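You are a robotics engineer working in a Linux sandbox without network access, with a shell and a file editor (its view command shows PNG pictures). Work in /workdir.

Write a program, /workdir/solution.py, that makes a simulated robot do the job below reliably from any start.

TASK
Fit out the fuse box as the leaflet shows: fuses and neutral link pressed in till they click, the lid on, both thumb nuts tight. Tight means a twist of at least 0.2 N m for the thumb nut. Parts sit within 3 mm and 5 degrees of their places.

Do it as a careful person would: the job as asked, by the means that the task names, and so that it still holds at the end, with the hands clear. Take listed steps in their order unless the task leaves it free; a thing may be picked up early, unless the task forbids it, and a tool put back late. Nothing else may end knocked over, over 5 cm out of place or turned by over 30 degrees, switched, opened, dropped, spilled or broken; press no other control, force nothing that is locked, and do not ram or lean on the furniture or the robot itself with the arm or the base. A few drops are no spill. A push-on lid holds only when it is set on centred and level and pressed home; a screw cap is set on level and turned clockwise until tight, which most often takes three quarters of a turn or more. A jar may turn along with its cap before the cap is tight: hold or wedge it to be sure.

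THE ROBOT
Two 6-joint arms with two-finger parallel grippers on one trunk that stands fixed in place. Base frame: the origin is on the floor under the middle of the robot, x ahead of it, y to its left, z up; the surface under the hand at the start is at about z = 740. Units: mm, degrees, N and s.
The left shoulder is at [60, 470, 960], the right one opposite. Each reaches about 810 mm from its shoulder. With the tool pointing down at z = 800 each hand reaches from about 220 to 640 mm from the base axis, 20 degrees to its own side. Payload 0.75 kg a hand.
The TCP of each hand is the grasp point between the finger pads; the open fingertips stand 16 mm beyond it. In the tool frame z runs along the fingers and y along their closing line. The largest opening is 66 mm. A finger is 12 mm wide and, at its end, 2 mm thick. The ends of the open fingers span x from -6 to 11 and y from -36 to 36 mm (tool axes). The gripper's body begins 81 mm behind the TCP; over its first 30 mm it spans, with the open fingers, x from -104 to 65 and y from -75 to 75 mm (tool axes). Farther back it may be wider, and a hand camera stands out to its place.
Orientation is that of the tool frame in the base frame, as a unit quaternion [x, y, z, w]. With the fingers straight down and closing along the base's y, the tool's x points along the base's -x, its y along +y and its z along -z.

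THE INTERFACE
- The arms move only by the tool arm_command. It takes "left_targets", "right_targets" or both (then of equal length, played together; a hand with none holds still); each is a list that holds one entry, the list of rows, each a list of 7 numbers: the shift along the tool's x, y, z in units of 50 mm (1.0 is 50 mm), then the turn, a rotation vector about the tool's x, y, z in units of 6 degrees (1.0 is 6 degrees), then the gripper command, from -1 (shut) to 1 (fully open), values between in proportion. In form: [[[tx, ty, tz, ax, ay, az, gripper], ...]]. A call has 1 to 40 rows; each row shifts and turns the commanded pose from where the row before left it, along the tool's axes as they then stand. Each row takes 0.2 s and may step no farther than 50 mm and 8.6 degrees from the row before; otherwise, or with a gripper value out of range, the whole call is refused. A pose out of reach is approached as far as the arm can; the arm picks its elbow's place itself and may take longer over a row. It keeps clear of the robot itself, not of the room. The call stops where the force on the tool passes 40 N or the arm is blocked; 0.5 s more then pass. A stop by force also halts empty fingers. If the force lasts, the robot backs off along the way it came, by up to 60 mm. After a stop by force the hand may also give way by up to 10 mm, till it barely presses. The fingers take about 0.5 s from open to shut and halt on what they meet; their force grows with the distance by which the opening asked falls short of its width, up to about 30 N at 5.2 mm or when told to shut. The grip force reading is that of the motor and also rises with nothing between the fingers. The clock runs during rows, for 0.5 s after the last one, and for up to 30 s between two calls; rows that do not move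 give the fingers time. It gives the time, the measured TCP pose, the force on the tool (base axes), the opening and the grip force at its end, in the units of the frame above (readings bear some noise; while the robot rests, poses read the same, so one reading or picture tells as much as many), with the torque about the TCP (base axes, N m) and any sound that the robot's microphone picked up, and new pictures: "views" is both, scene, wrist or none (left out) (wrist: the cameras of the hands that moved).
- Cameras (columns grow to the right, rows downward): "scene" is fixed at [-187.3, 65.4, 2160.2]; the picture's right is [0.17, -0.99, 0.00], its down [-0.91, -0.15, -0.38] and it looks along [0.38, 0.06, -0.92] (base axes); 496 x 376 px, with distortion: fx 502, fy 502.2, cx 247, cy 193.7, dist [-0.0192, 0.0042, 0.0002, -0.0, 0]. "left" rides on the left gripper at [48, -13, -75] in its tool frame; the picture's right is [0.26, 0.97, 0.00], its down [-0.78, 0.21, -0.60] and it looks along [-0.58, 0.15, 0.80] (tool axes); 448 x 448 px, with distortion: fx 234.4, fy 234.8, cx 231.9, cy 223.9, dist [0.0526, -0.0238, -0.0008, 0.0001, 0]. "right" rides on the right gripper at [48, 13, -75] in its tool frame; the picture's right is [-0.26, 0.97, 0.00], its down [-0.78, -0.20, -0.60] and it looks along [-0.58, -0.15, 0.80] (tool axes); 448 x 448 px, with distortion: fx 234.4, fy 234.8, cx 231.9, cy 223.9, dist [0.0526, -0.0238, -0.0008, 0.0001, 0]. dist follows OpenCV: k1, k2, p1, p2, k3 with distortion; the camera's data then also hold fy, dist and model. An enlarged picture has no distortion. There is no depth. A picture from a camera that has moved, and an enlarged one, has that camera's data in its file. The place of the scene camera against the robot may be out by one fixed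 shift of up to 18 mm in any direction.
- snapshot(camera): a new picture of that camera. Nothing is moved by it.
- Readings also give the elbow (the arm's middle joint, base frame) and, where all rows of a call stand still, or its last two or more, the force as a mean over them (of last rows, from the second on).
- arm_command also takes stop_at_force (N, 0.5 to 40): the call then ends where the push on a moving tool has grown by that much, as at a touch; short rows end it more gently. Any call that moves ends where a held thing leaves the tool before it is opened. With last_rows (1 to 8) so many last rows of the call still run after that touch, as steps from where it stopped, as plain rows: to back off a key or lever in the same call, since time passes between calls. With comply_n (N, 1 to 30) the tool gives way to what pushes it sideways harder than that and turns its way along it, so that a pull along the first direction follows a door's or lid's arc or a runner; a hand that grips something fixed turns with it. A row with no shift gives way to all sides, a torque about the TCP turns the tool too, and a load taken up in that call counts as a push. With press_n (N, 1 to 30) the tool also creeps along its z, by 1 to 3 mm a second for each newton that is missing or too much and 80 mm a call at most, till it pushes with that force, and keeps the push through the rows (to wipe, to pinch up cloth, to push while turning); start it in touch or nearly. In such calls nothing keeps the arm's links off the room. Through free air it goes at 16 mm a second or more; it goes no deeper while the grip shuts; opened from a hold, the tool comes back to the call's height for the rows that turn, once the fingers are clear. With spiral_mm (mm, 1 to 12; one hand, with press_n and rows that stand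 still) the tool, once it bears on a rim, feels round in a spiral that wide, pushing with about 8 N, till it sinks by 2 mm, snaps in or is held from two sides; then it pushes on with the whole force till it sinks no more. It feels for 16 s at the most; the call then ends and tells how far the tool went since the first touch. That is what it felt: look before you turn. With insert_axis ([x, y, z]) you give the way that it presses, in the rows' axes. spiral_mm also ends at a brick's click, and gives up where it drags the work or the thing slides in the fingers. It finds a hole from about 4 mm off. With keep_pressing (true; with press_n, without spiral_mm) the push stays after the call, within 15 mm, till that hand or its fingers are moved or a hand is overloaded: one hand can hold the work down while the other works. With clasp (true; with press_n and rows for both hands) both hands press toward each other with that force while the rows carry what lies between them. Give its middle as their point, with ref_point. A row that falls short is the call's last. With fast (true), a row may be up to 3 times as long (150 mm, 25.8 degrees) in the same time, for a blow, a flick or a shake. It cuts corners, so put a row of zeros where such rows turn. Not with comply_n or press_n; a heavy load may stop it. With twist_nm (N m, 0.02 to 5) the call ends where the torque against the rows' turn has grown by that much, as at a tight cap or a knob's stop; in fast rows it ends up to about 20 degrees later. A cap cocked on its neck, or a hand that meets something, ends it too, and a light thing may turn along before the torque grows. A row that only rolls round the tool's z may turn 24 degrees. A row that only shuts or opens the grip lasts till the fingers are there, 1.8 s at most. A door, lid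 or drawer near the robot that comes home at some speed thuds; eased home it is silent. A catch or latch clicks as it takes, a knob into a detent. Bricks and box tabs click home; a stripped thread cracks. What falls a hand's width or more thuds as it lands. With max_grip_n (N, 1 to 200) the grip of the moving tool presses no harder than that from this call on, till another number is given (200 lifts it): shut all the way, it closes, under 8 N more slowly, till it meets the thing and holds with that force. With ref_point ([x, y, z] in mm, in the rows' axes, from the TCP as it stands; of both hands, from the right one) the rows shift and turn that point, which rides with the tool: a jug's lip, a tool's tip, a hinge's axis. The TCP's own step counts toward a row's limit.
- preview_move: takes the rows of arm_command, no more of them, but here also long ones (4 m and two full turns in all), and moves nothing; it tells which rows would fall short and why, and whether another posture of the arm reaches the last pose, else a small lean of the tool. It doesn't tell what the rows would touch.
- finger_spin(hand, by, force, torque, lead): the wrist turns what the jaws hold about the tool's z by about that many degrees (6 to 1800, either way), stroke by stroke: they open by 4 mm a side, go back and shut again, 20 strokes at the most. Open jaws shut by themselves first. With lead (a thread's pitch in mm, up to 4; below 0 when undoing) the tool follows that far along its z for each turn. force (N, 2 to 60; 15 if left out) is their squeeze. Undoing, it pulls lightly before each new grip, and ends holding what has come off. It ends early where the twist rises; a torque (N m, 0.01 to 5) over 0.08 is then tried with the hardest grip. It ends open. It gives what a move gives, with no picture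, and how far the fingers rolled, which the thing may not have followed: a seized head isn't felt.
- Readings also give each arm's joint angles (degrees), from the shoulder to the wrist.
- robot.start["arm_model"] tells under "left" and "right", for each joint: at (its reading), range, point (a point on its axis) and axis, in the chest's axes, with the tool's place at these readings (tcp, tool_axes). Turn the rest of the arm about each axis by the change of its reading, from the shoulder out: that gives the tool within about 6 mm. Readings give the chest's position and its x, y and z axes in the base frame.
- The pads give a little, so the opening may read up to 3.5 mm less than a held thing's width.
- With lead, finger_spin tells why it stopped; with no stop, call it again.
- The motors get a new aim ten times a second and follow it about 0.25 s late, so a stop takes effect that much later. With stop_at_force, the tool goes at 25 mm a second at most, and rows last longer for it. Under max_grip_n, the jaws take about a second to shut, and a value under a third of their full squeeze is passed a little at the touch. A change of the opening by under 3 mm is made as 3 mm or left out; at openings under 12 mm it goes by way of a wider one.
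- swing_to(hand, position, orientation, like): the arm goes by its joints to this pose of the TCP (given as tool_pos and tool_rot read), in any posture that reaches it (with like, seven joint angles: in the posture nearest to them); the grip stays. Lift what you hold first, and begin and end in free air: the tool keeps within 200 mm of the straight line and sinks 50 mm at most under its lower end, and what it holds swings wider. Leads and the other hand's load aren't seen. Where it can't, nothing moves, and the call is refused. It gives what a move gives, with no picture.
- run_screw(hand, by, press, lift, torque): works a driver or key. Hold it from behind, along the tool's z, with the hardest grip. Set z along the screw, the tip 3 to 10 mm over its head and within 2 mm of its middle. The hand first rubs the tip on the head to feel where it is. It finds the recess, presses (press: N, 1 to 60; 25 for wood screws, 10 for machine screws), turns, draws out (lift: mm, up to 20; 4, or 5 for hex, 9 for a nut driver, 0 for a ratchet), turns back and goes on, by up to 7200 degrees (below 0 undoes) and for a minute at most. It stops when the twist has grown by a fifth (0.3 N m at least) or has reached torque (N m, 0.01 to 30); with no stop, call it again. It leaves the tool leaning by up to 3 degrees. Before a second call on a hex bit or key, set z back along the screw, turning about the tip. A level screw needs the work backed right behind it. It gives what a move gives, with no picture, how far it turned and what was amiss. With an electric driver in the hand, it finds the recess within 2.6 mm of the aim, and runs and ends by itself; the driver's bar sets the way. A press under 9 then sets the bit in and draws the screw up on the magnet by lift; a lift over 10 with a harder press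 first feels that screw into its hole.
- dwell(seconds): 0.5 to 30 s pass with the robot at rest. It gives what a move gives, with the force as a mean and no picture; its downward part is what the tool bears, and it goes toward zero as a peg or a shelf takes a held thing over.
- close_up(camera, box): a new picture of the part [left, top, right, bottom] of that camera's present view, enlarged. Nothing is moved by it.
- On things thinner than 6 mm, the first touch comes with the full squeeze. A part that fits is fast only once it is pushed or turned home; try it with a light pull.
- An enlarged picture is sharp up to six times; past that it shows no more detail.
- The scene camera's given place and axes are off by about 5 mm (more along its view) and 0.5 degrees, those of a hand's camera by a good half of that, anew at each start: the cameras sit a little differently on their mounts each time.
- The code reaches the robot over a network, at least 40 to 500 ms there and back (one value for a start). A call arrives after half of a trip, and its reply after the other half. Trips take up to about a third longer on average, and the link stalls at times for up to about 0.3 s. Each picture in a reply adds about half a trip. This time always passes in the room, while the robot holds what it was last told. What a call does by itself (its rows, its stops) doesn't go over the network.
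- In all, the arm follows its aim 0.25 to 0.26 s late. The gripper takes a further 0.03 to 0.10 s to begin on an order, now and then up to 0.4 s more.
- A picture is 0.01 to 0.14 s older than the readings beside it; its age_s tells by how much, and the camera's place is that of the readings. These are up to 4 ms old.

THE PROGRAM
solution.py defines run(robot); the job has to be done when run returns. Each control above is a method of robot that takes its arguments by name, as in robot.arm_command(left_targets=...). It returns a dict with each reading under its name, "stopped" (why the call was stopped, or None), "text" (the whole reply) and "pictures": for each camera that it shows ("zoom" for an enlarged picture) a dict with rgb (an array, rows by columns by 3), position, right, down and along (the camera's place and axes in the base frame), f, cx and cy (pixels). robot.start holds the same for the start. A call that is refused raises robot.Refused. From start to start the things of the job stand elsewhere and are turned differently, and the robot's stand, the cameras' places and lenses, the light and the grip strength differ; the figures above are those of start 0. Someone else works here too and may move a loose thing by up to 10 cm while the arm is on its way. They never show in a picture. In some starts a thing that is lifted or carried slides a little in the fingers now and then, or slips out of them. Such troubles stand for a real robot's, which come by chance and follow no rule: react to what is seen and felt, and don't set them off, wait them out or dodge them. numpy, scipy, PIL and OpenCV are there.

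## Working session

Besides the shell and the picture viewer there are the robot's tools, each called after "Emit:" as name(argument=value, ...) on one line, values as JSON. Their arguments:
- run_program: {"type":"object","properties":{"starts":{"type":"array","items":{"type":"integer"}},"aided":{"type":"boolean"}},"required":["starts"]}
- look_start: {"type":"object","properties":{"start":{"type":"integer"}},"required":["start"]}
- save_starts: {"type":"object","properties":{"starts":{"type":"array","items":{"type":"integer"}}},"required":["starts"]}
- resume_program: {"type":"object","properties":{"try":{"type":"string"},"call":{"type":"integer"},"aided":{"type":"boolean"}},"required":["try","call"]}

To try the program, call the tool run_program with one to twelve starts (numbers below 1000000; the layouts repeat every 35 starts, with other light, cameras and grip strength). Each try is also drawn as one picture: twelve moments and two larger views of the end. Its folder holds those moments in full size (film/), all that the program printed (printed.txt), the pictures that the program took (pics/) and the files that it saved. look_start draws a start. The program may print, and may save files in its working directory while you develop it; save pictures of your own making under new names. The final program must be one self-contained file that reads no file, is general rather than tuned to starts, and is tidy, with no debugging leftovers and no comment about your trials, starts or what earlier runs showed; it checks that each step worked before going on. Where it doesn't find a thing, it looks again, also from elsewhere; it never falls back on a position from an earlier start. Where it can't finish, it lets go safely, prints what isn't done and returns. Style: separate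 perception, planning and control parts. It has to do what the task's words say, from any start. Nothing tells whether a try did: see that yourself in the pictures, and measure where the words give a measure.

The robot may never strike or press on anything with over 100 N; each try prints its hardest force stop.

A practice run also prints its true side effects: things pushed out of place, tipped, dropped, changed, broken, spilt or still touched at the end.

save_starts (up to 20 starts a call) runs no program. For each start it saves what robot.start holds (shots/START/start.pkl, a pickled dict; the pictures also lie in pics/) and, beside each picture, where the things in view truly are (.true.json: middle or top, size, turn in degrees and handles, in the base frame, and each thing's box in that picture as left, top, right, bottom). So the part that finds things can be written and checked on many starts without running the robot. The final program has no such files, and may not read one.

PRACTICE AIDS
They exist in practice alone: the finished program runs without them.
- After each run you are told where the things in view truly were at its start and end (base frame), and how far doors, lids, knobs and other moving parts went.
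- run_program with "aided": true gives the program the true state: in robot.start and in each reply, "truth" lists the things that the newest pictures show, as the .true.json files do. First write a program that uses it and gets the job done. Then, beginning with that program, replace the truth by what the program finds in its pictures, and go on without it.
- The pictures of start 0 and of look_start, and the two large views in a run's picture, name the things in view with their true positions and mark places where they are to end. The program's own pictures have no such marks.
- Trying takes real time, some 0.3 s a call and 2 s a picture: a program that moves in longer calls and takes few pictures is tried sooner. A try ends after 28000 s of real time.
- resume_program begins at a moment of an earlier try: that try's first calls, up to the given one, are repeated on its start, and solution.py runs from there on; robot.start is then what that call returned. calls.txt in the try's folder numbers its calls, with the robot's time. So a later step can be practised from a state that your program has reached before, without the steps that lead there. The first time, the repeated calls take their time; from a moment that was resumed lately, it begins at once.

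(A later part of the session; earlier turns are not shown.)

```bash
cd /workdir; cat src/30_vision.py src/35_plan_view.py
```

```text
# =====================================================================================
# Perception, first layer: fitting the edges of a known shape to a picture.
# Poses in this layer are given in the camera's frame (x right, y down, z along).
# =====================================================================================

TABLE_COLOUR = np.array([100.0, 122.0, 148.0])
DARK_FLOOR = 14.0
SHARED_ERROR = 0.35  # the part of an edge point's variance that all points of its edge have in common


class View:
    """A picture without distortion, with the pose that its camera was reported to have."""

    def __init__(self, picture):
        rgb = np.ascontiguousarray(picture["rgb"])
        self.f = float(picture["f"])
        self.middle = np.array([picture["cx"], picture["cy"]]) - 0.5
        if picture.get("dist") is not None:
            lens = np.array([[self.f, 0, self.middle[0]], [0, picture["fy"], self.middle[1]], [0, 0, 1]])
            ideal = lens.copy()
            ideal[1, 1] = self.f
            maps = cv2.initUndistortRectifyMap(lens, np.array(picture["dist"], float), None, ideal,
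                                               rgb.shape[1::-1], cv2.CV_32FC1)
            rgb = cv2.remap(rgb, *maps, cv2.INTER_CUBIC, borderMode=cv2.BORDER_REPLICATE)
        self.rgb = rgb
        self.size = np.array(rgb.shape[1::-1])
        axes = np.c_[picture["right"], picture["down"], picture["along"]]
        self.pose = pose(picture["position"], Rotation.from_matrix(axes).as_matrix())
        self.hidden = np.zeros(rgb.shape[:2], bool)
        self._blurred = {}

    def project(self, points):
        return points[..., :2] / np.maximum(points[..., 2:], 1.0) * self.f + self.middle

    def rays(self, pixels):
        pixels = np.asarray(pixels, float)
        return np.concatenate([(pixels - self.middle) / self.f, np.ones(pixels.shape[:-1] + (1,))], axis=-1)

    def shows(self, pixels, margin=3):
        return np.all((pixels >= margin) & (pixels < self.size - margin), axis=-1)

    def blurred(self, sigma):
        if sigma not in self._blurred:
            self._blurred[sigma] = cv2.GaussianBlur(self.rgb.astype(np.float32), (0, 0), sigma)
        return self._blurred[sigma]

    def colours(self, pixels, sigma=0.7):
        """Colours at a two-dimensional array of pixels."""
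        return cv2.remap(self.blurred(sigma), pixels.astype(np.float32), None, cv2.INTER_LINEAR,
                         borderMode=cv2.BORDER_REPLICATE)


def cast(view, bodies, pixels):
    """What the rays through pixels meet first among (shape, pose) pairs: depth, normal, colour, body.
    They pass through the clear solids of all but the first."""
    rays = view.rays(pixels)
    depth = np.full(len(rays), np.inf)
    normal = np.zeros((len(rays), 3))
    colour = np.tile(TABLE_COLOUR, (len(rays), 1))
    owner = np.full(len(rays), -1)
    for index, (shape, T) in enumerate(bodies):
        origin, local = inv(T)[:3, 3], rays @ T[:3, :3]
        aim = shape.centre - origin
        near = np.flatnonzero(np.linalg.norm(np.cross(unit(local), aim), axis=1) < shape.radius)
        for solid in shape.solids if len(near) else ():
            corners = apply(T, solid.points)
            if corners[:, 2].max() < 1 or (solid.clear and index > 0):
                continue
            chosen = near
            if corners[:, 2].min() > 1:
                outline = view.project(corners)
                chosen = near[np.all((pixels[near] >= outline.min(axis=0))
                                     & (pixels[near] <= outline.max(axis=0)), axis=1)]
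                if not len(chosen):
                    continue
            slope = local[chosen] @ solid.planes[:, :3].T
            slope[np.abs(slope) < 1e-12] = 1e-12
            reach = -(solid.planes[:, :3] @ origin + solid.planes[:, 3]) / slope
            entries = np.where(slope < 0, reach, -np.inf)
            enter, leave = entries.max(axis=1), np.where(slope > 0, reach, np.inf).min(axis=1)
            hit = (enter < leave) & (enter > 0) & (enter < depth[chosen])
            rows = chosen[hit]
            depth[rows], colour[rows], owner[rows] = enter[hit], solid.colour, index
            normal[rows] = solid.planes[entries[hit].argmax(axis=1), :3] @ T[:3, :3].T
    return depth, normal, colour, owner


class Outline:
    """The edge points of a shape that a camera should see, with the contrast expected across each."""

    def __init__(self, view, shape, T, others=(), limit=900, known_ground=True):
        points = apply(T, shape.sample)
        first = np.sum(shape.first @ T[:3, :3].T * points, axis=1) < 0
        second = np.sum(shape.second @ T[:3, :3].T * points, axis=1) < 0
        sharp = np.sum(shape.first * shape.second, axis=1) < 0.85
        keep = ((first != second) | (first & sharp)) & (points[:, 2] > 15) & view.shows(view.project(points))
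        index = np.flatnonzero(keep)
        if len(index) > 2 * limit:
            index = index[np.linspace(0, len(index) - 1, 2 * limit).astype(int)]
        self.view, self.point, self.tangent = view, shape.sample[index], shape.tangent[index]
        points, pixels, across = self.place(T)
        depth, normal, colour, owner = (
            a.reshape(3, len(index), *a.shape[1:]) for a in
            cast(view, [(shape, T), *others], np.vstack([pixels, pixels - 1.2 * across, pixels + 1.2 * across])))
        self.contrast = np.log(colour[2] + DARK_FLOOR) - np.log(colour[1] + DARK_FLOOR)
        crease = np.linalg.norm(normal[2] - normal[1], axis=1) > 0.5
        change = np.abs(self.contrast).max(axis=1) > 0.02
        in_front = (owner[1:] > 0) & (depth[1:] < points[:, 2] - 0.5)
        seen = (depth[0] > points[:, 2] - 0.4) & (crease | change) & ~in_front.any(axis=0)
        open_ground = (owner[1:] < 0).any(axis=0)
        if not known_ground:
            self.contrast[open_ground] = 0
        self.weight = shape.weight[index] * np.where(change | open_ground, 1.0, 0.35)
        chosen = np.flatnonzero(seen)
        if len(chosen) > limit:
            chosen = chosen[np.linspace(0, len(chosen) - 1, limit).astype(int)]
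        self.index = index[chosen]
        self.point, self.tangent = self.point[chosen], self.tangent[chosen]
        self.contrast, self.weight = self.contrast[chosen], self.weight[chosen]

    def __len__(self):
        return len(self.point)

    def place(self, T):
        """The points in the camera's frame, their pixels and the picture's direction across the edge."""
        points = apply(T, self.point)
        pixels = self.view.project(points)
        along = unit(self.view.project(points + 0.1 * self.tangent @ T[:3, :3].T) - pixels)
        return points, pixels, along[:, ::-1] * (1, -1)

    def jacobian(self, T):
        """How far each point moves across its edge, in pixels, for a nudge of the shape."""
        points, _, across = self.place(T)
        slope = np.c_[across, -np.sum(across * points[:, :2], axis=1) / points[:, 2]] * self.view.f / points[:, 2:]
        return np.c_[slope, np.cross(points - T[:3, 3], slope) * RAD]

    def likeness(self, steps):
        """From 0 to 1: how well colour steps (points by candidates by 3) agree with the expected ones."""
        def split(v):
            grey = v.mean(axis=-1, keepdims=True)
            return np.concatenate([grey, 1.3 * (v - grey)], axis=-1)

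        steps, wanted = split(steps), split(self.contrast)[:, None]
        size, wanted_size = np.linalg.norm(steps, axis=-1), np.linalg.norm(wanted, axis=-1)
        agreement = np.sum(steps * wanted, axis=-1) / np.maximum(size * wanted_size, 1e-6)
        trust = np.clip((wanted_size - 0.25) / 0.45, 0, 1)
        needed = 0.1 + 0.15 * wanted_size
        return size ** 2 / (size ** 2 + needed ** 2) * (1 - trust + trust * np.clip(agreement + 0.15, 0, 1))

    def measure(self, T, reach):
        """For each point the offset to the best edge within reach pixels, and that edge's quality."""
        _, pixels, across = self.place(T)
        span = int(np.ceil(reach)) + 3
        offsets = np.arange(-span, span + 1)
        line = pixels[:, None] + offsets[None, :, None] * across[:, None]
        along = (across[:, ::-1] * (1, -1))[:, None]
        profile = sum(self.view.colours(line + k * along) for k in (-2, -1, 0, 1, 2)) / 5
        logs = np.log(profile + DARK_FLOOR)
        likeness = self.likeness(logs[:, 4:] - logs[:, :-4])
        slope = np.linalg.norm(profile[:, 2:] - profile[:, :-2], axis=2)
        before, here, after = slope[:, :-2], slope[:, 1:-1], slope[:, 2:]
        peak = (here >= before) & (here > after)
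        where = offsets[2:-2] + 0.5 * (before - after) / np.minimum(before - 2 * here + after, -1e-6)
        where = np.where(peak, where, offsets[2:-2])
        quality = likeness * peak * self.view.shows(line[:, 2:-2], 1)
        best = np.argmax(quality * np.exp(-0.5 * (where / (0.7 * reach)) ** 2), axis=1)
        rows = np.arange(len(best))
        return where[rows, best], quality[rows, best]

    def support(self, T, tolerance=1.5):
        """The share of the outline that the picture confirms."""
        if len(self) < 8:
            return 0.0
        offset, quality = self.measure(T, 2 * tolerance)
        return float(np.average(quality * np.exp(-0.5 * (offset / tolerance) ** 2), weights=self.weight))

    def vote(self, T, moves, sigma):
        """Coarse support for each of many sets of pixel moves (sets by points by 2)."""
        _, pixels, across = self.place(T)
        pixels = (pixels + moves).transpose(1, 0, 2)
        step = (1.3 * sigma * across)[:, None]
        steps = (np.log(self.view.colours(pixels + step, sigma) + DARK_FLOOR)
                 - np.log(self.view.colours(pixels - step, sigma) + DARK_FLOOR))
        return self.weight @ (self.likeness(steps) * self.view.shows(pixels, 0)) / self.weight.sum()


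class Fit:
    """A fitted pose with the number of edge points in sight and the share of them that is confirmed.
    The picture's own say about a nudge from that pose is given as information and pull."""

    def __init__(self, T, count, support=0.0, information=np.zeros((6, 6)), pull=np.zeros(6)):
        self.pose, self.count, self.support, self.information, self.pull = T, count, support, information, pull


def refine(view, shape, T, guess, covariance, others=(), reaches=(7, 5, 4, 3, 2.5, 2), known_ground=True):
    """Pulls the shape's edges onto the picture's, from pose T, held to a guess of the given covariance."""
    prior = np.linalg.inv(covariance)
    for count, reach in enumerate(reaches):
        if count % 2 == 0:
            outline = Outline(view, shape, T, others, known_ground=known_ground)
            if len(outline) < 8:
                return Fit(T, len(outline))
        offset, quality = outline.measure(T, reach)
        J, strayed = outline.jacobian(T), between(guess, T)
        edge = shape.edge[outline.index]
        share = outline.weight / (1 + SHARED_ERROR * np.bincount(edge, quality)[edge])
        base = quality * share * min(2.0, 150 / share.sum())
        step = np.zeros(6)
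        for scale in (reach, 0.5 * reach, 0.3 * reach, 0.3 * reach):
            weight = base / (1 + ((offset - J @ step) / scale) ** 2) ** 2 / max(1.0, 0.4 * reach) ** 2
            information = J.T * weight @ J
            step = np.linalg.solve(information + prior, J.T @ (weight * offset) - prior @ strayed)
        T = nudge(T, step)
    return Fit(T, len(outline), outline.support(T), information, J.T @ (weight * (offset - J @ step)))


def search(view, shape, guess, covariance, others=(), known_ground=True, keep=3):
    """Finds a shape near a guess: tries many poses that the covariance allows, then refines the best few."""
    rng = np.random.default_rng(0)
    outline = Outline(view, shape, guess, others, 160, known_ground)
    if len(outline) < 8:
        return Fit(guess, len(outline))
    root = np.linalg.cholesky(covariance)
    pixels = outline.place(guess)[1]

    def score(draws, sigma):
        nudges = draws @ root.T
        turns = Rotation.from_rotvec(nudges[:, 3:], degrees=True).as_matrix()
        points = (outline.point @ guess[:3, :3].T) @ turns.transpose(0, 2, 1) + (guess[:3, 3] + nudges[:, :3])[:, None]
        return outline.vote(guess, view.project(points) - pixels, sigma) - 0.002 * np.sum(draws ** 2, axis=1)

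    moves = outline.jacobian(guess) @ root
    gains, modes = np.linalg.eigh(moves.T @ moves / len(moves))
    gains = np.sqrt(np.maximum(gains, 1e-9))
    starts = [guess]
    if gains.max() > 1.5:
        sigma = float(np.clip(np.round(gains.max() / 5), 2, 5))
        draws = np.vstack([np.zeros(6), rng.normal(size=(2500, 6)) * np.where(gains > sigma, 1.3, 0.3) @ modes.T])
        for grain in (sigma, max(2.0, sigma - 2)):
            leaders = draws[np.argsort(-score(draws, grain))[:40]]
            jitter = rng.normal(size=(40, 25, 6)) * np.minimum(0.6, 0.8 * grain / gains) @ modes.T
            draws = np.vstack([leaders, (leaders[:, None] + jitter).reshape(-1, 6)])
        draws, starts = draws[np.argsort(-score(draws, 2.0))], []
        while len(draws) and len(starts) < keep:
            starts.append(nudge(guess, root @ draws[0]))
            draws = draws[np.linalg.norm((draws - draws[0]) @ modes * gains, axis=1) > 4]
    fits = [refine(view, shape, T, guess, covariance, others, known_ground=known_ground) for T in starts]
    most = max(1, *(fit.count for fit in fits))
    return max(fits, key=lambda fit: fit.support * min(1.0, fit.count / most + 0.2))


# =====================================================================================
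# Perception, second layer: finding things on the table by their colours and outlines.
# =====================================================================================

AREA_LOW, AREA_HIGH = np.array([170.0, -520.0]), np.array([820.0, 800.0])
FAIR_MATCH, GOOD_MATCH = 0.3, 0.5


def top_view(views):
    """Joins pictures from one viewpoint, the best last, into one that looks straight down. Its pixels
    are millimetres on the table: columns run along -y and rows along -x."""
    eye = views[0].pose[:3, 3]
    rows, columns = (AREA_HIGH - AREA_LOW).astype(int)
    top = View(dict(rgb=np.zeros((rows, columns, 3), np.uint8), f=eye[2] - TABLE_Z, position=eye, right=-EY, down=-EX,
                    along=-EZ, cx=AREA_HIGH[1] - eye[1] + 0.5, cy=AREA_HIGH[0] - eye[0] + 0.5))
    rays = top.rays(np.dstack(np.meshgrid(np.arange(columns), np.arange(rows)))) @ top.pose[:3, :3].T
    picture = np.zeros((rows, columns, 3), np.float32)
    top.covered = np.zeros((rows, columns), bool)
    for view in views:
        local = rays @ view.pose[:3, :3]
        pixels = view.project(1000 * local)
        inside = view.shows(pixels, 1) & (local[..., 2] > 0)
        inside &= cv2.remap(view.hidden.astype(np.uint8), pixels.astype(np.float32), None, cv2.INTER_NEAREST) == 0
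        warped = cv2.remap(view.rgb, pixels.astype(np.float32), None, cv2.INTER_CUBIC).astype(np.float32)
        shared = inside & top.covered
        if shared.sum() > 1000:
            warped *= picture[shared].mean(axis=0) / warped[shared].mean(axis=0)
        picture[inside] = warped[inside]
        top.covered |= inside
    top.rgb = np.clip(picture, 0, 255).astype(np.uint8)
    return top


def colour_names(rgb):
    """The name of the colour of each pixel of a picture in which the table has its usual colour."""
    rgb = np.asarray(rgb, np.float32)
    hue, saturation, value = np.moveaxis(cv2.cvtColor(rgb.reshape(-1, 1, 3), cv2.COLOR_RGB2HSV).reshape(rgb.shape), -1, 0)
    cold = (hue > 175) & (hue < 260)
    strong = saturation > 0.27
    return np.select([value < np.interp(saturation, (0.15, 0.3, 0.5, 0.55), (82, 58, 50, 0)), cold & (saturation > 0.58), cold & (saturation > 0.19),
                      strong & ((hue < 11) | (hue > 330)), strong & (hue < 39), strong & (hue < 75), strong & (hue <= 175)],
                     ["black", "blue", "table", "red", "brown", "yellow", "green"], "pale")


def silhouette(view, bodies, margin=0):
    """Mask of the pixels that (shape, pose) pairs cover."""
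    mask = np.zeros(view.size[::-1], np.uint8)
    for shape, T in bodies:
        for solid in shape.solids:
            corners = apply(T, solid.points)
            if corners[:, 2].max() > 1:
                pixels = np.clip(view.project(corners), -2e4, 2e4).round().astype(np.int32)
                cv2.fillConvexPoly(mask, cv2.convexHull(pixels), 1)
    return cv2.dilate(mask, disc(margin)) > 0


def disc(radius):
    return cv2.getStructuringElement(cv2.MORPH_ELLIPSE, (2 * int(radius) + 1,) * 2)


class Finder:
    """Looks for things in a top view. Poses are given in the base frame, as that view has it."""

    def __init__(self, top):
        self.top, self.into = top, inv(top.pose)
        seen = top.rgb[top.covered].astype(float)
        blueness = seen[:, 2] / (seen[:, 0] + DARK_FLOOR)
        table = np.median(seen[(blueness >= np.median(blueness)) & (seen.sum(axis=1) > 120)], axis=0)
        self.names = np.where(top.covered, colour_names(top.blurred(1.0) * (TABLE_COLOUR / table)), "")
        bare = cv2.morphologyEx((self.names == "table").astype(np.uint8), cv2.MORPH_OPEN, disc(8))
        self.table = np.zeros_like(bare)
        if bare.any():
            cv2.fillConvexPoly(self.table, cv2.convexHull(cv2.findNonZero(bare)), 1)

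    def patches(self, kind, known, count):
        """Middles of the strongest patches of a kind's colour that the known bodies don't account for."""
        mask = (self.names == kind.colour) & (self.table > 0) & ~silhouette(self.top, known, 2)
        small = cv2.resize(mask.astype(np.float32), None, fx=0.25, fy=0.25, interpolation=cv2.INTER_AREA)
        sigma = kind.mark_radius / 4
        strength = cv2.GaussianBlur(small, (0, 0), sigma) - cv2.GaussianBlur(small, (0, 0), 2.5 * sigma)
        peaks = np.argwhere((strength == cv2.dilate(strength, disc(sigma + 1))) & (strength > 0.1 * strength.max())
                            & (strength > 0.003))
        return 4.0 * peaks[np.argsort(-strength[tuple(peaks.T)])[:count], ::-1] + 1.5

    def fill(self, kind, T, known):
        """How far the pixels that the thing should cover have the colours that it should show."""
        rows, columns = np.nonzero(silhouette(self.top, [(kind.shape, T)])[::2, ::2] & self.top.covered[::2, ::2])
        _, _, colours, owner = cast(self.top, [(kind.shape, T), *known], 2.0 * np.c_[columns, rows])
        if np.sum(owner == 0) < 20:
            return 0.0
        due, seen = colour_names(colours[owner == 0]), self.names[2 * rows, 2 * columns][owner == 0]
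        return (np.mean(seen == due) + np.sum((seen == due) & (due == kind.colour)) / max(1, np.sum(due == kind.colour))) / 2

    def identify(self, kind, pixel, known):
        """The score, from 0 to 1, and the pose of the best match for a thing whose mark is near a pixel."""
        ray = self.top.pose[:3, :3] @ self.top.rays(pixel)
        eye = self.top.pose[:3, 3]
        grain = 2.0 if kind.slack < 20 else 4.0
        steps = np.arange(-kind.slack, kind.slack + 1, grain)
        moves = np.array(list(itertools.product(steps, steps)))
        trials = []
        for rest, headings in kind.rests:
            for yaw in headings:
                T = shift(z=TABLE_Z) @ turn(z=yaw) @ rest
                mark = apply(T, kind.mark)
                T = self.into @ pose(eye + ray * (mark[2] - eye[2]) / ray[2] - mark) @ T
                outline = Outline(self.top, kind.shape, T, limit=140)
                if len(outline) >= 8:
                    votes = outline.vote(T, moves[:, None], grain)
                    trials.append((votes.max(), shift(*moves[votes.argmax()]) @ T))
        best = (0.0, None)
        for _, T in sorted(trials, key=lambda trial: -trial[0])[:4]:
            fit = search(self.top, kind.shape, T, spread(grain, grain, 1, 0.3, 0.3, 4), known, keep=1)
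            best = max(best, (fit.support * self.fill(kind, fit.pose, known), fit.pose), key=lambda pair: pair[0])
        return best

    def find(self, kinds, bodies):
        """Looks for one thing for each entry of kinds, all of one colour, among known (shape, pose) bodies.
        Gives a pose or None for each."""
        known = [(shape, self.into @ T) for shape, T in bodies]
        matches, taken = [], np.zeros(self.names.shape, bool)
        for pixel in self.patches(kinds[0], known, len(kinds) + 4):
            if taken[int(pixel[1]), int(pixel[0])]:
                continue
            match = {kind: self.identify(kind, pixel, known) for kind in dict.fromkeys(kinds)}
            best = max(match, key=lambda kind: match[kind][0])
            if match[best][0] > FAIR_MATCH:
                matches.append(match)
                taken |= silhouette(self.top, [(best.shape, match[best][1])], 3)
            if sum(max(score for score, _ in m.values()) > GOOD_MATCH for m in matches) >= len(kinds):
                break
        poses = [None] * len(kinds)
        scores = np.reshape([[match[kind][0] for kind in kinds] for match in matches], (-1, len(kinds)))
        for row, column in zip(*linear_sum_assignment(scores, maximize=True)):
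            if scores[row, column] > FAIR_MATCH:
                poses[column] = self.top.pose @ matches[row][kinds[column]][1]
        return poses
```

```bash
cd /workdir; cat src/40_kinematics.py src/50_world.py
```

```text
# =====================================================================================
# Kinematics of one arm, as its motors read it. All functions take stacks of postures.
# =====================================================================================

REAL_JOINTS = [0, 1, 3, 4, 5, 6]


def about(axis, degrees):
    """Stack of rotations about the y (1) or z (2) axis."""
    c, s = np.cos(degrees * RAD), np.sin(degrees * RAD)
    R = np.zeros(np.shape(degrees) + (3, 3))
    i, j = (axis + 1) % 3, (axis + 2) % 3
    R[..., axis, axis], R[..., i, i], R[..., j, j], R[..., j, i], R[..., i, j] = 1, c, c, s, -s
    return R


class Kinematics:
    def __init__(self, start, side):
        model = start["arm_model"][side]
        points = np.array(model["point"])
        self.range = np.array(model["range"])[REAL_JOINTS]
        self.sense = np.sign(model["axis"][0][2])
        self.shoulder = points[1] + start["chest position"]
        upper = points[3] - points[1]
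        self.upper = np.linalg.norm(upper)
        self.crank = np.degrees(np.arctan2(60, 300))
        self.fore = np.linalg.norm(points[5] - points[3])
        self.hand = np.linalg.norm(np.array(model["tcp"]) - points[5])

    def chain(self, q):
        """The elbow, the wrist, the tool's pose and the six joint axes."""
        q = np.asarray(q, float)
        base = about(2, self.sense * q[..., 0])
        fore = base @ about(1, q[..., 1] + q[..., 2])
        rolled = fore @ about(2, self.sense * q[..., 3])
        R = rolled @ about(1, q[..., 4]) @ about(2, self.sense * q[..., 5])
        elbow = self.shoulder + self.upper * (base @ about(1, q[..., 1] + self.crank))[..., 2]
        wrist = elbow + self.fore * fore[..., 2]
        T = np.zeros(q.shape[:-1] + (4, 4))
        T[..., :3, :3], T[..., :3, 3], T[..., 3, 3] = R, wrist + self.hand * R[..., 2], 1
        axes = np.stack([self.sense * base[..., 2], base[..., 1], base[..., 1],
                         self.sense * fore[..., 2], rolled[..., 1], self.sense * R[..., 2]], axis=-2)
        return elbow, wrist, T, axes

    def forward(self, q):
        return self.chain(q)[2]

    def jacobian(self, q):
        """The tool's nudge for a degree of each joint."""
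        elbow, wrist, T, axes = self.chain(q)
        points = np.array([self.shoulder, self.shoulder, elbow, wrist, wrist, wrist])
        return np.vstack([np.cross(axes, T[:3, 3] - points).T * RAD, axes.T])

    def weight(self, q):
        """Roughly the torque of the arm's own weight on each joint, in N m."""
        elbow, wrist, T, axes = self.chain(q)
        masses = ((0.3 * self.shoulder + 0.7 * elbow, 0.8, 1), ((elbow + wrist) / 2, 0.75, 2),
                  (apply(T, (-10, 0, -110)), 0.9, 5))
        points = np.array([self.shoulder, self.shoulder, elbow, wrist, wrist, wrist])
        return sum(np.cross(axes, place - points)[:, 2] * -0.00981 * mass * (np.arange(6) <= last)
                   for place, mass, last in masses)

    def inverse(self, T):
        """Joint angles with the elbow up and the wrist bent down; NaN where the pose is out of reach."""
        R = T[..., :3, :3]
        x, y, z = np.moveaxis(T[..., :3, 3] - self.hand * R[..., 2] - self.shoulder, -1, 0)
        distance = np.sqrt(x * x + y * y + z * z)
        with np.errstate(invalid="ignore"):
            bend = np.arccos((distance ** 2 - self.upper ** 2 - self.fore ** 2) / (2 * self.upper * self.fore))
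        lean = (np.arctan2(np.hypot(x, y), z)
                - np.arctan2(self.fore * np.sin(bend), self.upper + self.fore * np.cos(bend))) / RAD
        swing, slope = np.arctan2(y, x) / RAD, lean + bend / RAD
        W = np.swapaxes(about(2, swing) @ about(1, slope), -1, -2) @ R
        return np.stack([self.sense * swing, lean - self.crank, bend / RAD + self.crank,
                         self.sense * np.arctan2(W[..., 1, 2], W[..., 0, 2]) / RAD,
                         np.arccos(np.clip(W[..., 2, 2], -1, 1)) / RAD,
                         self.sense * np.arctan2(W[..., 2, 1], -W[..., 2, 0]) / RAD], axis=-1)


# =====================================================================================
# Perception, third layer: one Kalman filter over the poses of tools, cameras and things.
# =====================================================================================

class Belief:
    """The joint covariance of the nudges by which all frames may be wrong."""

    def __init__(self):
        self.covariance = np.zeros((0, 0))
        self.frames = []

    def admit(self, frame, covariance):
        first = len(self.covariance)
        self.covariance = block_diag(self.covariance, covariance)
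        self.frames.append(frame)
        return slice(first, len(self.covariance))

    def rewrite(self, rows, slopes, noise):
        """Replaces some of the errors by a linear function of all of them, plus fresh noise."""
        cross = slopes @ self.covariance
        self.covariance[rows], self.covariance[:, rows] = cross, cross.T
        self.covariance[rows, rows] = cross @ slopes.T + noise

    def learn(self, slopes, information, pull):
        """Takes in a measurement, in information form, of the nudge that slopes describes."""
        cross = self.covariance @ slopes.T
        gain = cross @ np.linalg.inv(np.eye(6) + information @ slopes @ cross)
        narrowed = self.covariance - gain @ information @ cross.T
        self.covariance = (narrowed + narrowed.T) / 2
        for frame in self.frames:
            frame.correct(gain[frame.rows] @ pull)


class Frame:
    """A pose on a parent frame; without a parent it is given in the base frame."""

    def __init__(self, belief, local, covariance, parent=None):
        self.belief, self.local, self.parent = belief, local, parent
        self.rows = belief.admit(self, covariance)

    @property
    def pose(self):
        return self.local if self.parent is None else self.parent.pose @ self.local

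    def slopes(self):
        """The nudge of the pose, in base axes, for each error in the belief."""
        J = np.zeros((6, len(self.belief.covariance)))
        if self.parent is None:
            J[:, self.rows] = np.eye(6)
            return J
        R = self.parent.pose[:3, :3]
        J[:, self.rows] = reframe(R)
        return J + lever(R @ self.local[:3, 3]) @ self.parent.slopes()

    def seen_from(self, other):
        """The pose in another frame, and its slopes."""
        if other is None:
            return self.pose, self.slopes()
        A, B = other.pose, self.pose
        return inv(A) @ B, reframe(A[:3, :3].T) @ (self.slopes() - lever(B[:3, 3] - A[:3, 3]) @ other.slopes())

    def correct(self, change):
        self.local = nudge(self.local, change)

    def ride(self, parent):
        """Changes the parent and keeps the pose."""
        self.local, slopes = self.seen_from(parent)
        self.parent = parent
        self.belief.rewrite(self.rows, slopes, 0)

    def put(self, parent, local, covariance):
        """Forgets what was known and starts afresh."""
        self.parent, self.local = parent, local
        self.belief.rewrite(self.rows, np.zeros((6, len(self.belief.covariance))), covariance)

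    def doubt(self, covariance):
        self.belief.covariance[self.rows, self.rows] += covariance


class Tool(Frame):
    """Where a hand truly is: the motors' readings with an offset for each joint, and a small remainder
    that changes from place to place."""

    REMAINDER = spread(1.0, 0.25)

    def __init__(self, belief, kinematics, posture):
        self.kinematics, self.posture, self.known_at = kinematics, posture, kinematics.forward(posture)
        self.offsets, self.remainder = np.zeros(6), np.zeros(6)
        super().__init__(belief, None, block_diag(spread(0.6, 0.9, 1.2, 1.5, 2.5, 1.5), self.REMAINDER))

    @property
    def pose(self):
        return nudge(self.kinematics.forward(self.posture + self.offsets), self.remainder)

    def slopes(self):
        J = np.zeros((6, len(self.belief.covariance)))
        J[:, self.rows] = np.c_[self.kinematics.jacobian(self.posture + self.offsets), np.eye(6)]
        return J

    def correct(self, change):
        self.offsets, self.remainder = self.offsets + change[:6], self.remainder + change[6:]

    def doubt(self, covariance):
        super().doubt(block_diag(np.zeros((6, 6)), covariance))

    def read(self, posture):
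        """Takes a new reading; the farther the hand has gone, the less is known of the remainder."""
        self.posture, T = posture, self.kinematics.forward(posture)
        distance = np.linalg.norm(between(self.known_at, T) * (1, 1, 1, 3, 3, 3))
        if distance > 10:
            kept = np.exp(-(distance / 130) ** 2)
            rows = slice(self.rows.start + 6, self.rows.stop)
            self.belief.rewrite(rows, kept * np.eye(len(self.belief.covariance))[rows], (1 - kept ** 2) * self.REMAINDER)
            self.remainder, self.known_at = kept * self.remainder, T

    def reading_for(self, T):
        """The posture that the motors have to read for the hand to be truly at T."""
        return self.kinematics.inverse(nudge(T, -self.remainder)) - self.offsets


class Thing(Frame):
    def __init__(self, belief, kind):
        super().__init__(belief, np.eye(4), np.zeros((6, 6)))
        self.kind, self.shape = kind, kind.shape
        self.known, self.seat = False, None

    def rest(self):
        """Takes in that the thing lies on the table."""
        information = np.diag(np.square([0, 0, 1 / 0.3, 1 / 0.15, 1 / 0.15, 0]))
        self.belief.learn(self.slopes(), information, information @ between(self.pose, self.kind.settled(self.pose)))
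        self.local = self.kind.settled(self.local)


SEARCH_ORDER = ([LEAFLET], [RACK], [BOX], [GREEN_COVER], [YELLOW_COVER], [LID], [LINK], [NUT] * 2, [FUSE] * 3,
                [WIDE_GROMMET, NARROW_GROMMET, NARROW_GROMMET])
SEEN, SURE, FEW_POINTS, SURPRISE = 0.4, 0.6, 25, 20.0


class World:
    def __init__(self):
        self.belief = Belief()
        self.groups = [[Thing(self.belief, kind) for kind in kinds] for kinds in SEARCH_ORDER]
        self.things = sum(self.groups, []) + [Thing(self.belief, PARTITION) for _ in RACK_SLOTS]
        self.box, self.rack = self.all(BOX)[0], self.all(RACK)[0]
        self.overhead = Frame(self.belief, np.eye(4), np.zeros((6, 6)))
        self.table = None

    def all(self, kind):
        return [thing for thing in self.things if thing.kind is kind]

    def bodies(self, but=()):
        return [(thing.shape, thing.pose) for thing in self.things if thing.known and thing not in but]

    def match(self, view, camera, frame, shape, others, leeway=np.zeros((6, 6))):
        """Looks for a frame's shape in a picture. leeway is a covariance by which it may have moved."""
        guess, slopes = frame.seen_from(camera)
        own = slopes[:, frame.rows][:, :6]
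        covariance = 2.5 * slopes @ self.belief.covariance @ slopes.T + own @ leeway @ own.T + spread(0.7, 0.5)
        into = inv(camera.pose)
        return search(view, shape, guess, covariance, [(other, into @ T) for other, T in others])

    def accept(self, view, camera, frame, shape, fit, allow=None):
        """Lets the filter learn from a fit, which can be no truer than the shape that was fitted. If the fit
        is a surprise, allow is called first, to widen the doubt that can explain it."""
        middle = apply(fit.pose, shape.centre)
        distance, ray = np.linalg.norm(middle), unit(middle)
        flaw = 0.25 / shape.radius
        floor = spread(0.15 + 0.4 * distance / view.f, flaw / RAD)
        floor[:3, :3] += np.outer(ray, ray) * (flaw * distance) ** 2
        arm = lever(fit.pose[:3, 3] - middle)
        soften = np.linalg.inv(np.eye(6) + fit.information @ arm @ floor @ arm.T)
        guess, slopes = frame.seen_from(camera)
        information = soften @ fit.information
        pull = information @ between(guess, fit.pose) + soften @ fit.pull
        expected = information + information @ slopes @ self.belief.covariance @ slopes.T @ information
        if allow and pull @ np.linalg.solve(expected + 1e-6 * np.eye(6), pull) > SURPRISE:
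            allow()
        self.belief.learn(slopes, information, pull)

    def locate(self, view, camera, thing, hands=(), leeway=None):
        """The best fit of a thing in a picture. With a leeway it is also sought where it may have shifted to."""
        others = self.bodies(but=[thing]) + list(hands)
        fit = self.match(view, camera, thing, thing.shape, others)
        if leeway is not None and fit.count >= FEW_POINTS and fit.support < SURE:
            moved = self.match(view, camera, thing, thing.shape, others, leeway)
            if moved.count >= FEW_POINTS and moved.support > fit.support + 0.05:
                return moved
        return fit

    def update(self, view, camera, thing, fit, leeway=None):
        """Learns from a fit of a thing. A surprise is put down to the leeway, or for the box to the arm."""
        def allow():
            if thing is not self.box:
                thing.doubt(spread(2, 2) if leeway is None else leeway)
            elif camera.parent:
                camera.parent.doubt(spread(2, 0.5))

        self.accept(view, camera, thing, thing.shape, fit, allow)

    def observe(self, view, camera, thing, hands=(), leeway=None):
        """Updates a thing from a picture. True if it was seen, False if it is missing, None if it is out of
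        sight. Without a leeway the thing is only a landmark, and is passed over unless it is clearly seen."""
        fit = self.locate(view, camera, thing, hands, leeway)
        if fit.count < FEW_POINTS:
            return None
        least = 0.75 * SEEN if thing is self.box else 1.3 * SEEN if leeway is None else SEEN
        if fit.support >= least:
            self.update(view, camera, thing, fit, leeway)
        return fit.support >= least

    def recognise(self, view, camera, thing, hands, fit):
        """Seeks a loose thing afresh in a picture. Tells whether it lies otherwise than a doubtful fit says."""
        others = self.bodies(but=[thing])
        T = Finder(top_view([view])).find([thing.kind], others)[0]
        if T is None:
            return False
        into = inv(camera.pose)
        other = refine(view, thing.shape, into @ T, into @ T, spread(2, 2),
                       [(shape, into @ place) for shape, place in others + list(hands)])
        if other.count < FEW_POINTS or other.support < max(SEEN, fit.support + 0.08):
            return False
        self.spot(thing, camera, other.pose)
        return True

    def discover(self, top, camera):
        """Looks for the things that aren't known in a top view that was made from a camera's pictures."""
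        finder = Finder(top)
        for group in self.groups:
            missing = [thing for thing in group if not thing.known]
            for thing, T in zip(missing, finder.find([t.kind for t in missing], self.bodies()) if missing else ()):
                if T is not None:
                    self.spot(thing, camera, inv(camera.pose) @ T)
        return finder

    def spot(self, thing, camera, local):
        """Takes in a thing that was found on the table, at a pose in the camera's frame."""
        ray = unit(local[:3, 3])
        covariance = spread(1.5, 3.0)
        covariance[:3, :3] += np.outer(ray, ray) * 200.0 ** 2
        thing.put(camera, local, covariance)
        thing.ride(None)
        thing.rest()
        thing.known = True
        if thing is self.rack:
            for partition, y in zip(self.all(PARTITION), RACK_SLOTS):
                if not partition.known and partition.parent is None:
                    partition.put(thing, shift(0, y, 6), spread(1.5, 0.7, 0.3, 3, 0.3, 0.7))
                    partition.known = True
```

```bash
cd /workdir; cat src/55_planner.py src/60_drive.py
```

```text
# =====================================================================================
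# Planning: which hand takes a thing by which grip, where it puts it, and by what path.
# =====================================================================================

SIDES = ("left", "right")
DOWN = np.diag([-1.0, 1.0, -1.0])
MARGINS = np.array([1, 3, 6, 10, 16])
FINGER_COSTS, BODY_COSTS = np.array([np.inf, 5, 1.5, 0.3, 0, 0]), np.array([np.inf, np.inf, 12, 3, 1, 0])
MOVE_COST = 8.0


class Gripper:
    """The room that a gripper takes, in the tool's frame."""

    SECTIONS = ((16, -3, 10, 0, 2), (-25, -15, 18, 3, 18.5), (-52, -25, 30, 6, 26), (-81, -25, 30, 7, 26))
    BODY = [block((39, 58), 23, (-84, -65), FINGER), block((-48, 65), 75, (-150, -81), FINGER),
            Solid([(x, y, z) for x, z in ((-40, -81), (-100, -92), (-118, -105), (-118, -145), (-40, -150))
                   for y in (-36, 36)], FINGER), block(50, 50, (-245, -150), FINGER)]

    def __init__(self):
        finger = self.fingers(0)
        self.finger = np.vstack([finger[0].skin(5), finger[1].skin(11), finger[2].skin(15)])
        body = np.vstack([solid.skin(22) for solid in self.BODY])
        self.body = body[np.min([solid.distance(body) for solid in self.BODY], axis=0) > -1]

    def fingers(self, gap):
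        return [Solid([(x, s * (gap / 2 + y), z) for z, x0, x1, y0, y1 in pair for x in (x0, x1) for y in (y0, y1)], FINGER)
                for s in (1, -1) for pair in zip(self.SECTIONS, self.SECTIONS[1:])]

    def finger_points(self, gap):
        one = self.finger + (0, gap / 2, 0)
        return np.vstack([one, one * (1, -1, 1)])

    def points(self, gap):
        return np.vstack([self.finger_points(gap), self.body])

    def solids(self, gap):
        return self.fingers(gap) + self.BODY


GRIPPER = Gripper()


class Terrain:
    """The heights over the table of (solids, pose) pairs, widened by each of the margins."""

    CORNER, SIZE = np.array([-200.0, -1000.0]), np.array([1200, 2000])

    def __init__(self, bodies):
        self.heights = np.zeros(self.SIZE, np.int16)
        for solids, T in bodies:
            for solid in solids:
                self.draw(solid, shift(*-self.CORNER, -TABLE_Z) @ T)
        layers = [self.heights]
        for more in np.diff(MARGINS, prepend=0):
            layers.append(cv2.dilate(layers[-1], disc(more)) + np.int16(more))
        self.layers = np.stack(layers[1:], axis=-1).reshape(-1, len(MARGINS))

    def draw(self, solid, T):
        corners = apply(T, solid.points)
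        cells = np.clip(corners[:, :2].round().astype(np.int32), 0, self.SIZE - 1).astype(np.int32)
        low, high = cells.min(axis=0), cells.max(axis=0) + 1
        mask = cv2.fillConvexPoly(np.zeros(high - low, np.uint8), cv2.convexHull((cells - low)[:, ::-1].copy()), 1)
        x, y = np.ogrid[low[0]:high[0], low[1]:high[1]]
        top = np.full(mask.shape, corners[:, 2].max())
        for a, b, c, d in solid.planes @ inv(T):
            if c > 0.3:
                top = np.minimum(top, -(a * x + b * y + d) / c)
        window = self.heights[low[0]:high[0], low[1]:high[1]]
        window[:] = np.maximum(window, np.round(top) * mask)

    def level(self, poses, points):
        """For each pose, how many of the margins all of its points keep."""
        poses = np.reshape(shift(*-self.CORNER, -TABLE_Z) @ poses, (-1, 4, 4)).astype(np.float32)
        points, levels = np.c_[points, np.ones(len(points))].T.astype(np.float32), [np.zeros(0, int)]
        for first in range(0, len(poses), 500):
            x, y, z = (poses[first:first + 500, k] @ points for k in range(3))
            cells = (np.clip(x + 0.5, 0, self.SIZE[0] - 1).astype(np.int32) * self.SIZE[1]
                     + np.clip(y + 0.5, 0, self.SIZE[1] - 1).astype(np.int32))
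            levels.append((self.layers[cells] <= z[..., None]).all(axis=1).sum(axis=1))
        return np.concatenate(levels)

    def room(self, outline):
        """How far each cell is from the table's outline and from anything that stands on it."""
        table = cv2.fillConvexPoly(np.zeros(self.SIZE, np.uint8), (outline - self.CORNER)[:, ::-1].astype(np.int32), 1)
        return cv2.distanceTransform(table * (self.heights == 0), cv2.DIST_L2, 5)


def strain(q):
    """The cost of postures: it grows toward the ends of the joints' ranges and is infinite close to them."""
    values = np.stack([q[..., 1], -q[..., 1], -q[..., 2], q[..., 2], np.abs(q[..., 3]), -q[..., 4], q[..., 4],
                       np.abs(q[..., 5])], axis=-1)
    easy, limit = np.array([(50, 64), (70, 95), (-62, -33), (150, 168), (70, 150), (-32, -14), (105, 120), (125, 163)]).T
    share = np.maximum((values - easy) / (limit - easy), 0)
    return np.where(np.all(share <= 1, axis=-1), 4 * np.square(share).sum(axis=-1), np.inf)


class Move:
    """A hand carries a thing by a grip to a target pose: its seat, a place on the table, or one in the air,
    where the other hand takes it over by the grip onward."""

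    def __init__(self, cost, side, grip, target, final=False, onward=None):
        self.cost, self.side, self.grip, self.target, self.final, self.onward = cost, side, grip, target, final, onward


class Planner:
    def __init__(self, world, arms):
        self.world, self.arms = world, arms
        self.stands = [([block((-200, 118), 480, (-220, -115), FINGER), lathe(0, 0, ((-115, 100), (60, 100)), FINGER)],
                        pose(arm.shoulder)) for arm in arms.values()]

    def terrain(self, but=(), more=()):
        return Terrain([(shape.solids, T) for shape, T in self.world.bodies(but)] + self.stands + list(more))

    def tool_costs(self, side, tools, gaps, terrain, rise=40.0):
        """The cost of standing at tool poses, and of rising from them, with the fingers open by gaps."""
        arm = self.arms[side]
        costs = strain(arm.inverse(tools))
        costs[~np.isfinite(arm.inverse(shift(z=rise) @ tools)[:, 2])] = np.inf
        alive = np.isfinite(costs)
        costs[alive] += BODY_COSTS[terrain.level(tools[alive], GRIPPER.body)]
        for gap in np.unique(gaps):
            alive = np.isfinite(costs) & (gaps == gap)
            costs[alive] += FINGER_COSTS[terrain.level(tools[alive], GRIPPER.finger_points(gap))]
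        return costs

    def hold_costs(self, side, poses, grips, terrain, fitting=False):
        """The cost of holding a thing at each pose (rows) by each grip (columns)."""
        tools = np.asarray(poses)[:, None] @ np.array([grip.pose for grip in grips])
        lean = np.degrees(np.arccos(np.clip(-tools[..., 2, 2], -1, 1)))
        own = np.array([grip.cost if grip.fits or not fitting else np.inf for grip in grips])
        costs = np.where((np.abs(tools[..., 2, 1]) < 0.2) & (lean < 63), own + (1 + fitting) * (lean / 33) ** 2, np.inf)
        gaps = np.array([grip.to_leave if fitting else grip.to_take for grip in grips])
        alive = np.isfinite(costs)
        costs[alive] += self.tool_costs(side, tools[alive], np.broadcast_to(gaps, alive.shape)[alive], terrain)
        return costs

    def spare_places(self, kind, terrain, count=24):
        """Poses on free parts of the table, as near as may be to where both hands reach, and their costs."""
        spots = np.array(list(itertools.product(range(220, 620, 10), range(-400, 640, 10))))
        room = terrain.room(self.world.table)
        lies = [turn(z=yaw) @ pose(-apply(rest, kind.shape.centre) * (1, 1, 0)) @ rest
                for rest, _ in kind.rests for yaw in range(0, 360, 30)]
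        spare = []
        for lie in lies:
            cells = (spots - terrain.CORNER)[:, None] + 5 * np.unique(np.round(apply(lie, kind.hull)[:, :2] / 5), axis=0)
            spare.append(room[tuple(cells.astype(int).transpose(2, 0, 1))].min(axis=1))
        costs = np.where(np.array(spare) > 15, 35 / np.maximum(spare, 1), np.inf)
        order = costs.min(axis=0) + np.abs(spots[:, 1]) / 100 + np.abs(spots[:, 0] - 300) / 150
        poses, pose_costs = [], []
        for _ in range(count):
            best = np.argmin(order)
            if np.isfinite(order[best]):
                order[np.linalg.norm(spots - spots[best], axis=1) < 42] = np.inf
                for k in np.flatnonzero(np.isfinite(costs[:, best])):
                    poses.append(shift(*spots[best], TABLE_Z) @ lies[k])
                    pose_costs.append(costs[k, best])
        return np.reshape(poses, (-1, 4, 4)), np.array(pose_costs)

    def next_move(self, thing, seat, terrain, held=None, later=None):
        """The first move of the cheapest way to bring a thing to its seat, or None. held is the (side, grip)
        by which it is held already; later is the terrain at the time of the last move, if that differs."""
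        grips = thing.kind.grips
        goals = [self.world.box.pose @ seat.pose @ twin for twin in thing.kind.twins]

        def taking(ground):
            if held:
                return {side: np.array([0 if (side, grip) == held else np.inf for grip in grips]) for side in SIDES}
            return {side: self.hold_costs(side, [thing.pose], grips, ground)[0] for side in SIDES}

        later = later or terrain
        fits = {side: self.hold_costs(side, goals, grips, later, fitting=True) for side in SIDES}
        moves = self.cheapest(taking(later), fits, grips, goals, final=True)
        if not (moves and moves[0].cost < 2 * MOVE_COST):
            moves += (self.handover if thing.kind is PARTITION else self.relay)(thing.kind, taking(terrain), fits, later)
        return min(moves, key=lambda move: move.cost, default=None)

    @staticmethod
    def cheapest(takes, leaves, grips, targets, final=False):
        """The best move of each hand that has one, the cheapest first."""
        moves = []
        for side in SIDES:
            total = takes[side] + leaves[side] + MOVE_COST
            if total.size and np.isfinite(total.min()):
                target, grip = np.unravel_index(total.argmin(), total.shape)
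                moves.append(Move(total.min(), side, grips[grip], targets[target], final))
        return sorted(moves, key=lambda move: move.cost)

    def relay(self, kind, takes, fits, terrain):
        """Moves to a place on the table from which the seat is reached in one or two more."""
        places, place_costs = self.spare_places(kind, terrain)
        if not len(places):
            return []
        holds = {side: self.hold_costs(side, places, kind.grips, terrain) for side in SIDES}
        onward = {side: fits[side].min(axis=0) for side in SIDES}
        for _ in range(2):
            to_go = place_costs + MOVE_COST + np.min([(holds[side] + onward[side]).min(axis=1) for side in SIDES], axis=0)
            leaves = {side: holds[side] + to_go[:, None] for side in SIDES}
            onward = {side: np.minimum(onward[side], leaves[side].min(axis=0)) for side in SIDES}
        return self.cheapest(takes, leaves, kind.grips, places)

    def handover(self, kind, takes, fits, terrain):
        """Moves to a place in the air, where the other hand takes the thing over."""
        places = np.array([shift(x, y, TABLE_Z + 150) @ turn(z=yaw) @ turn(y=pitch) for x in (260, 330) for y in (-50, 0, 50)
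                           for yaw in range(0, 360, 30) for pitch in (-20, -10, 0, 10, 20)])
        holds = {side: self.hold_costs(side, places, kind.grips, terrain) for side in SIDES}
        ways = np.array([grip.pose[:3, 2] for grip in kind.grips])
        moves = []
        for giver, taker in (SIDES, SIDES[::-1]):
            ends = takes[giver][:, None] + fits[taker].min(axis=0) + np.where(ways @ ways.T < 0.35, 0, np.inf)
            pairs = np.argwhere(np.isfinite(ends))
            between_ends = holds[giver][:, pairs[:, 0]] + holds[taker][:, pairs[:, 1]]
            totals = ends[tuple(pairs.T)] + between_ends.min(axis=0) + 2 * MOVE_COST
            for k in np.argsort(totals)[:np.isfinite(totals).sum()]:
                first, second = (kind.grips[index] for index in pairs[k])
                if self.hands_apart(first, second):
                    moves.append(Move(totals[k], giver, first, places[between_ends[:, k].argmin()], onward=second))
                    break
        return moves

    @staticmethod
    def hands_apart(first, second):
        for one, other in ((first, second), (second, first)):
            T = inv(other.pose) @ one.pose
            body, fingers = apply(T, GRIPPER.body), apply(T, GRIPPER.finger_points(one.to_take))
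            if any(solid.distance(body).min() < 18 for solid in GRIPPER.BODY):
                return False
            if any(solid.distance(fingers).min() < 9 for solid in GRIPPER.solids(other.to_take)):
                return False
        return True

    def viewpoints(self, side, mount, point, distance, terrain):
        """Tool poses from which the hand's camera has a point above the fingers in its picture, the best first."""
        away = unit((point - self.arms[side].shoulder) * (1, 1, 0))
        sight = unit(mount[:3, 2] + 0.8 * EZ)
        tools, costs = [], []
        for outward, yaw, raised in itertools.product((0, 20, 40), range(0, 360, 30), (0, 15, 30)):
            R = rot(outward * np.cross(away, EZ)) @ rot(yaw * EZ) @ DOWN @ rot(raised * EY)
            tools.append(pose(point - R @ (mount[:3, 3] + distance * sight), R))
            costs.append((angle(R @ sight, -EZ) / 25) ** 2 + (angle(R[:, 2], -EZ) / 40) ** 2)
        tools = np.array(tools)
        costs = np.array(costs) + self.tool_costs(side, tools, np.full(len(tools), 66), terrain, 0)
        costs[terrain.level(tools, GRIPPER.points(66)) < len(MARGINS)] = np.inf
        return tools[np.argsort(costs)[:np.isfinite(costs).sum()]]

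    def raised(self, side, q, rise):
        """The posture with the tool higher by rise, and drawn toward the shoulder if need be."""
        arm = self.arms[side]
        T = arm.forward(q)
        inward = unit((arm.shoulder - T[:3, 3]) * (1, 1, 0))
        for pull in range(0, 200, 10) if rise > 0 else ():
            higher = arm.inverse(pose(pull * inward + rise * EZ) @ T)
            if higher[2] > min(q[2], 35) and higher[4] > 8 and np.abs(higher - q)[[3, 5]].max() < 70:
                return np.clip(higher, arm.range[:, 0] + 5, arm.range[:, 1] - 5)
        return q

    def path(self, side, first, last, points, terrain):
        """Postures, a row apart, that lead points on the tool clear of the terrain."""
        arm = self.arms[side]
        lowest = [apply(arm.forward(q), points)[:, 2].min() - TABLE_Z for q in (first, last)]
        needed = terrain.level(arm.forward(np.array([first, last])), points).min()
        best = (-1, None)
        far = np.linalg.norm((arm.forward(first) - arm.forward(last))[:2, 3]) > 60
        for height in (60 if far else 0, 90, 130, 170, 220, 300):
            corners = [first, self.raised(side, first, height - lowest[0]), self.raised(side, last, height - lowest[1]), last]
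            fine = np.vstack([np.linspace(a, b, 2 + int(4 * np.abs(b - a).max())) for a, b in zip(corners, corners[1:])])
            tools = arm.forward(fine)
            turns = Rotation.from_matrix(tools[:, :3, :3])
            rows = np.cumsum(np.r_[0, np.maximum(np.linalg.norm(np.diff(tools[:, :3, 3], axis=0), axis=1) / 36,
                                                 (turns[1:] * turns[:-1].inv()).magnitude() / RAD / 6.8)])
            level = terrain.level(tools[np.unique(np.searchsorted(rows, np.arange(0, rows[-1], 0.3)))], points).min(initial=needed)
            if level > best[0]:
                steps = np.r_[0.35, 0.7, np.ones(max(int(np.ceil(rows[-1])) - 2, 0)), 0.65, 0.3]
                marks = np.cumsum(steps) / steps.sum() * rows[-1]
                best = (level, np.array([np.interp(marks, rows, joint) for joint in fine.T]).T)
            if level >= needed:
                break
        return best[1]


# =====================================================================================
# Control, first layer: one arm's motors. Postures here are the ones that the motors read.
# =====================================================================================

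ROW_SHIFT, ROW_TURN, CALL_ROWS = 50.0, 6.0, 40
FULL_GAP = 66.0


def read_tool(reply, side):
    return pose(reply[side + "_tool_pos"], Rotation.from_quat(reply[side + "_tool_rot"]).as_matrix())


class Trouble(Exception):
    """A step didn't go as planned."""


class Drive:
    """Leads the joints through postures. A joint trails its command by an amount that depends on the way
    it turns; that lag is predicted, learnt from each free move and added to the command. The joints are
    springs, so a push is made by commanding them beyond where they are held."""

    DEGREES_PER_NM = np.array([0.67, 0.216, 0.25, 0.9, 0.6, 2.0])

    def __init__(self, robot, side):
        self.robot, self.side = robot, side
        self.kinematics = Kinematics(robot.start, side)
        self.command, self.jaws, self.push, self.burden = None, 1.0, np.zeros(3), 0.0
        self.learnt = np.zeros((2, 6))
        self.clicks = 0
        self.take(robot.start)

    def take(self, reply):
        self.reply = reply
        self.tool = read_tool(reply, self.side)
        self.posture = self.kinematics.inverse(self.tool)
        if not np.isfinite(self.posture).all():
            self.posture = np.array(reply[self.side + "_joint angles"])[REAL_JOINTS]
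        self.gap = reply[self.side + "_finger_gap"]
        self.clicks += "click" in reply["text"]
        return reply

    def lag(self, q, way, push=np.zeros(3)):
        """Command less posture for joints that turn backward (-1), turn forward (1) or rest (0)."""
        weight = self.kinematics.weight(q)
        middle = np.array([0, -0.2, 0, 0, 0, 0]) - weight * (0, 0.11, 0.125, 0.6, 0, 0)
        half = np.array([0.17, 0.16, 0, 0.18, 0.22, 0.2]) + np.abs(weight) * (0, 0.09, 0.13, 0, 0, 0)
        give = self.DEGREES_PER_NM * ((push + self.burden * EZ) @ self.kinematics.jacobian(q)[:3]) / RAD / 1000
        return middle + give + self.learnt.mean(axis=0) + way * (half + (self.learnt[1] - self.learnt[0]) / 2)

    def anchor(self):
        """Makes the commanded pose known again, by asking for the pose that the hand has."""
        T = self.kinematics.forward(self.posture + self.lag(self.posture, 0))
        try:
            self.take(self.robot.swing_to(hand=self.side, position=T[:3, 3].tolist(),
                                          orientation=Rotation.from_matrix(T[:3, :3]).as_quat().tolist(),
                                          like=list(self.reply[self.side + "_joint angles"])))
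        except self.robot.Refused:
            T = self.tool
        self.command, self.push = T, np.zeros(3)

    def send(self, commands, **options):
        """Plays commanded poses, a row each, or more where they are far apart."""
        rows, last = [], self.command
        for T in commands:
            start, step = last, between(last, T)
            count = int(max(np.linalg.norm(step[:3]) / 48, np.linalg.norm(step[3:]) / 8.3)) + 1
            for k in range(count):
                before, last = last, nudge(start, step * (k + 1) / count)
                row = inv(before) @ last
                rows.append([*(row[:3, 3] / ROW_SHIFT).tolist(), *(rotvec(row[:3, :3]) / ROW_TURN).tolist(), self.jaws])
        self.command = None
        for first in range(0, len(rows), CALL_ROWS):
            reply = self.take(self.robot.arm_command(**{self.side + "_targets": [rows[first:first + CALL_ROWS]]}, **options))
            if reply["stopped"]:
                raise Trouble(reply["stopped"])
        self.command = last

    def follow(self, path, pushes=None):
        """Goes through the postures of a path and comes to rest at the last: in free air, or with a push
        for each of them. A push that is left from before dies away."""
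        if self.command is None:
            self.anchor()
        path, free = np.asarray(path), pushes is None and not self.push.any()
        if pushes is None:
            pushes = np.linspace(self.push, np.zeros(3), len(path) + 1)[1:]
        steps = np.diff(np.vstack([self.posture, path]), axis=0)
        moved = np.abs(steps).sum(axis=0) > 0.02
        ways = np.sign(steps) * moved
        aims = [q + self.lag(q, way, force) for q, way, force in zip(path, ways, pushes)]
        aims += [aims[-1], path[-1] + self.lag(path[-1], 0, pushes[-1])]
        self.push = pushes[-1]
        self.send(self.kinematics.forward(np.clip(aims, *(self.kinematics.range + (1, -1)).T)))
        missed = path[-1] - self.posture
        if free and np.abs(missed).max() > 2.2:
            self.command = None
            raise Trouble(f"the {self.side} arm was held up")
        if free and np.abs(missed).max() < 1.5:
            for edge, way in enumerate(SIGNS):
                self.learnt[edge] += np.clip(missed, -0.4, 0.4) * np.where(ways[-1] == way, 0.55, 0.25) * moved

    def set_jaws(self, gap):
        """Opens or shuts the fingers with the arm at rest."""
        if self.command is None:
            self.anchor()
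        self.jaws = float(np.clip(2 * gap / FULL_GAP - 1, -1, 1))
        self.send([self.command] * 2)
```

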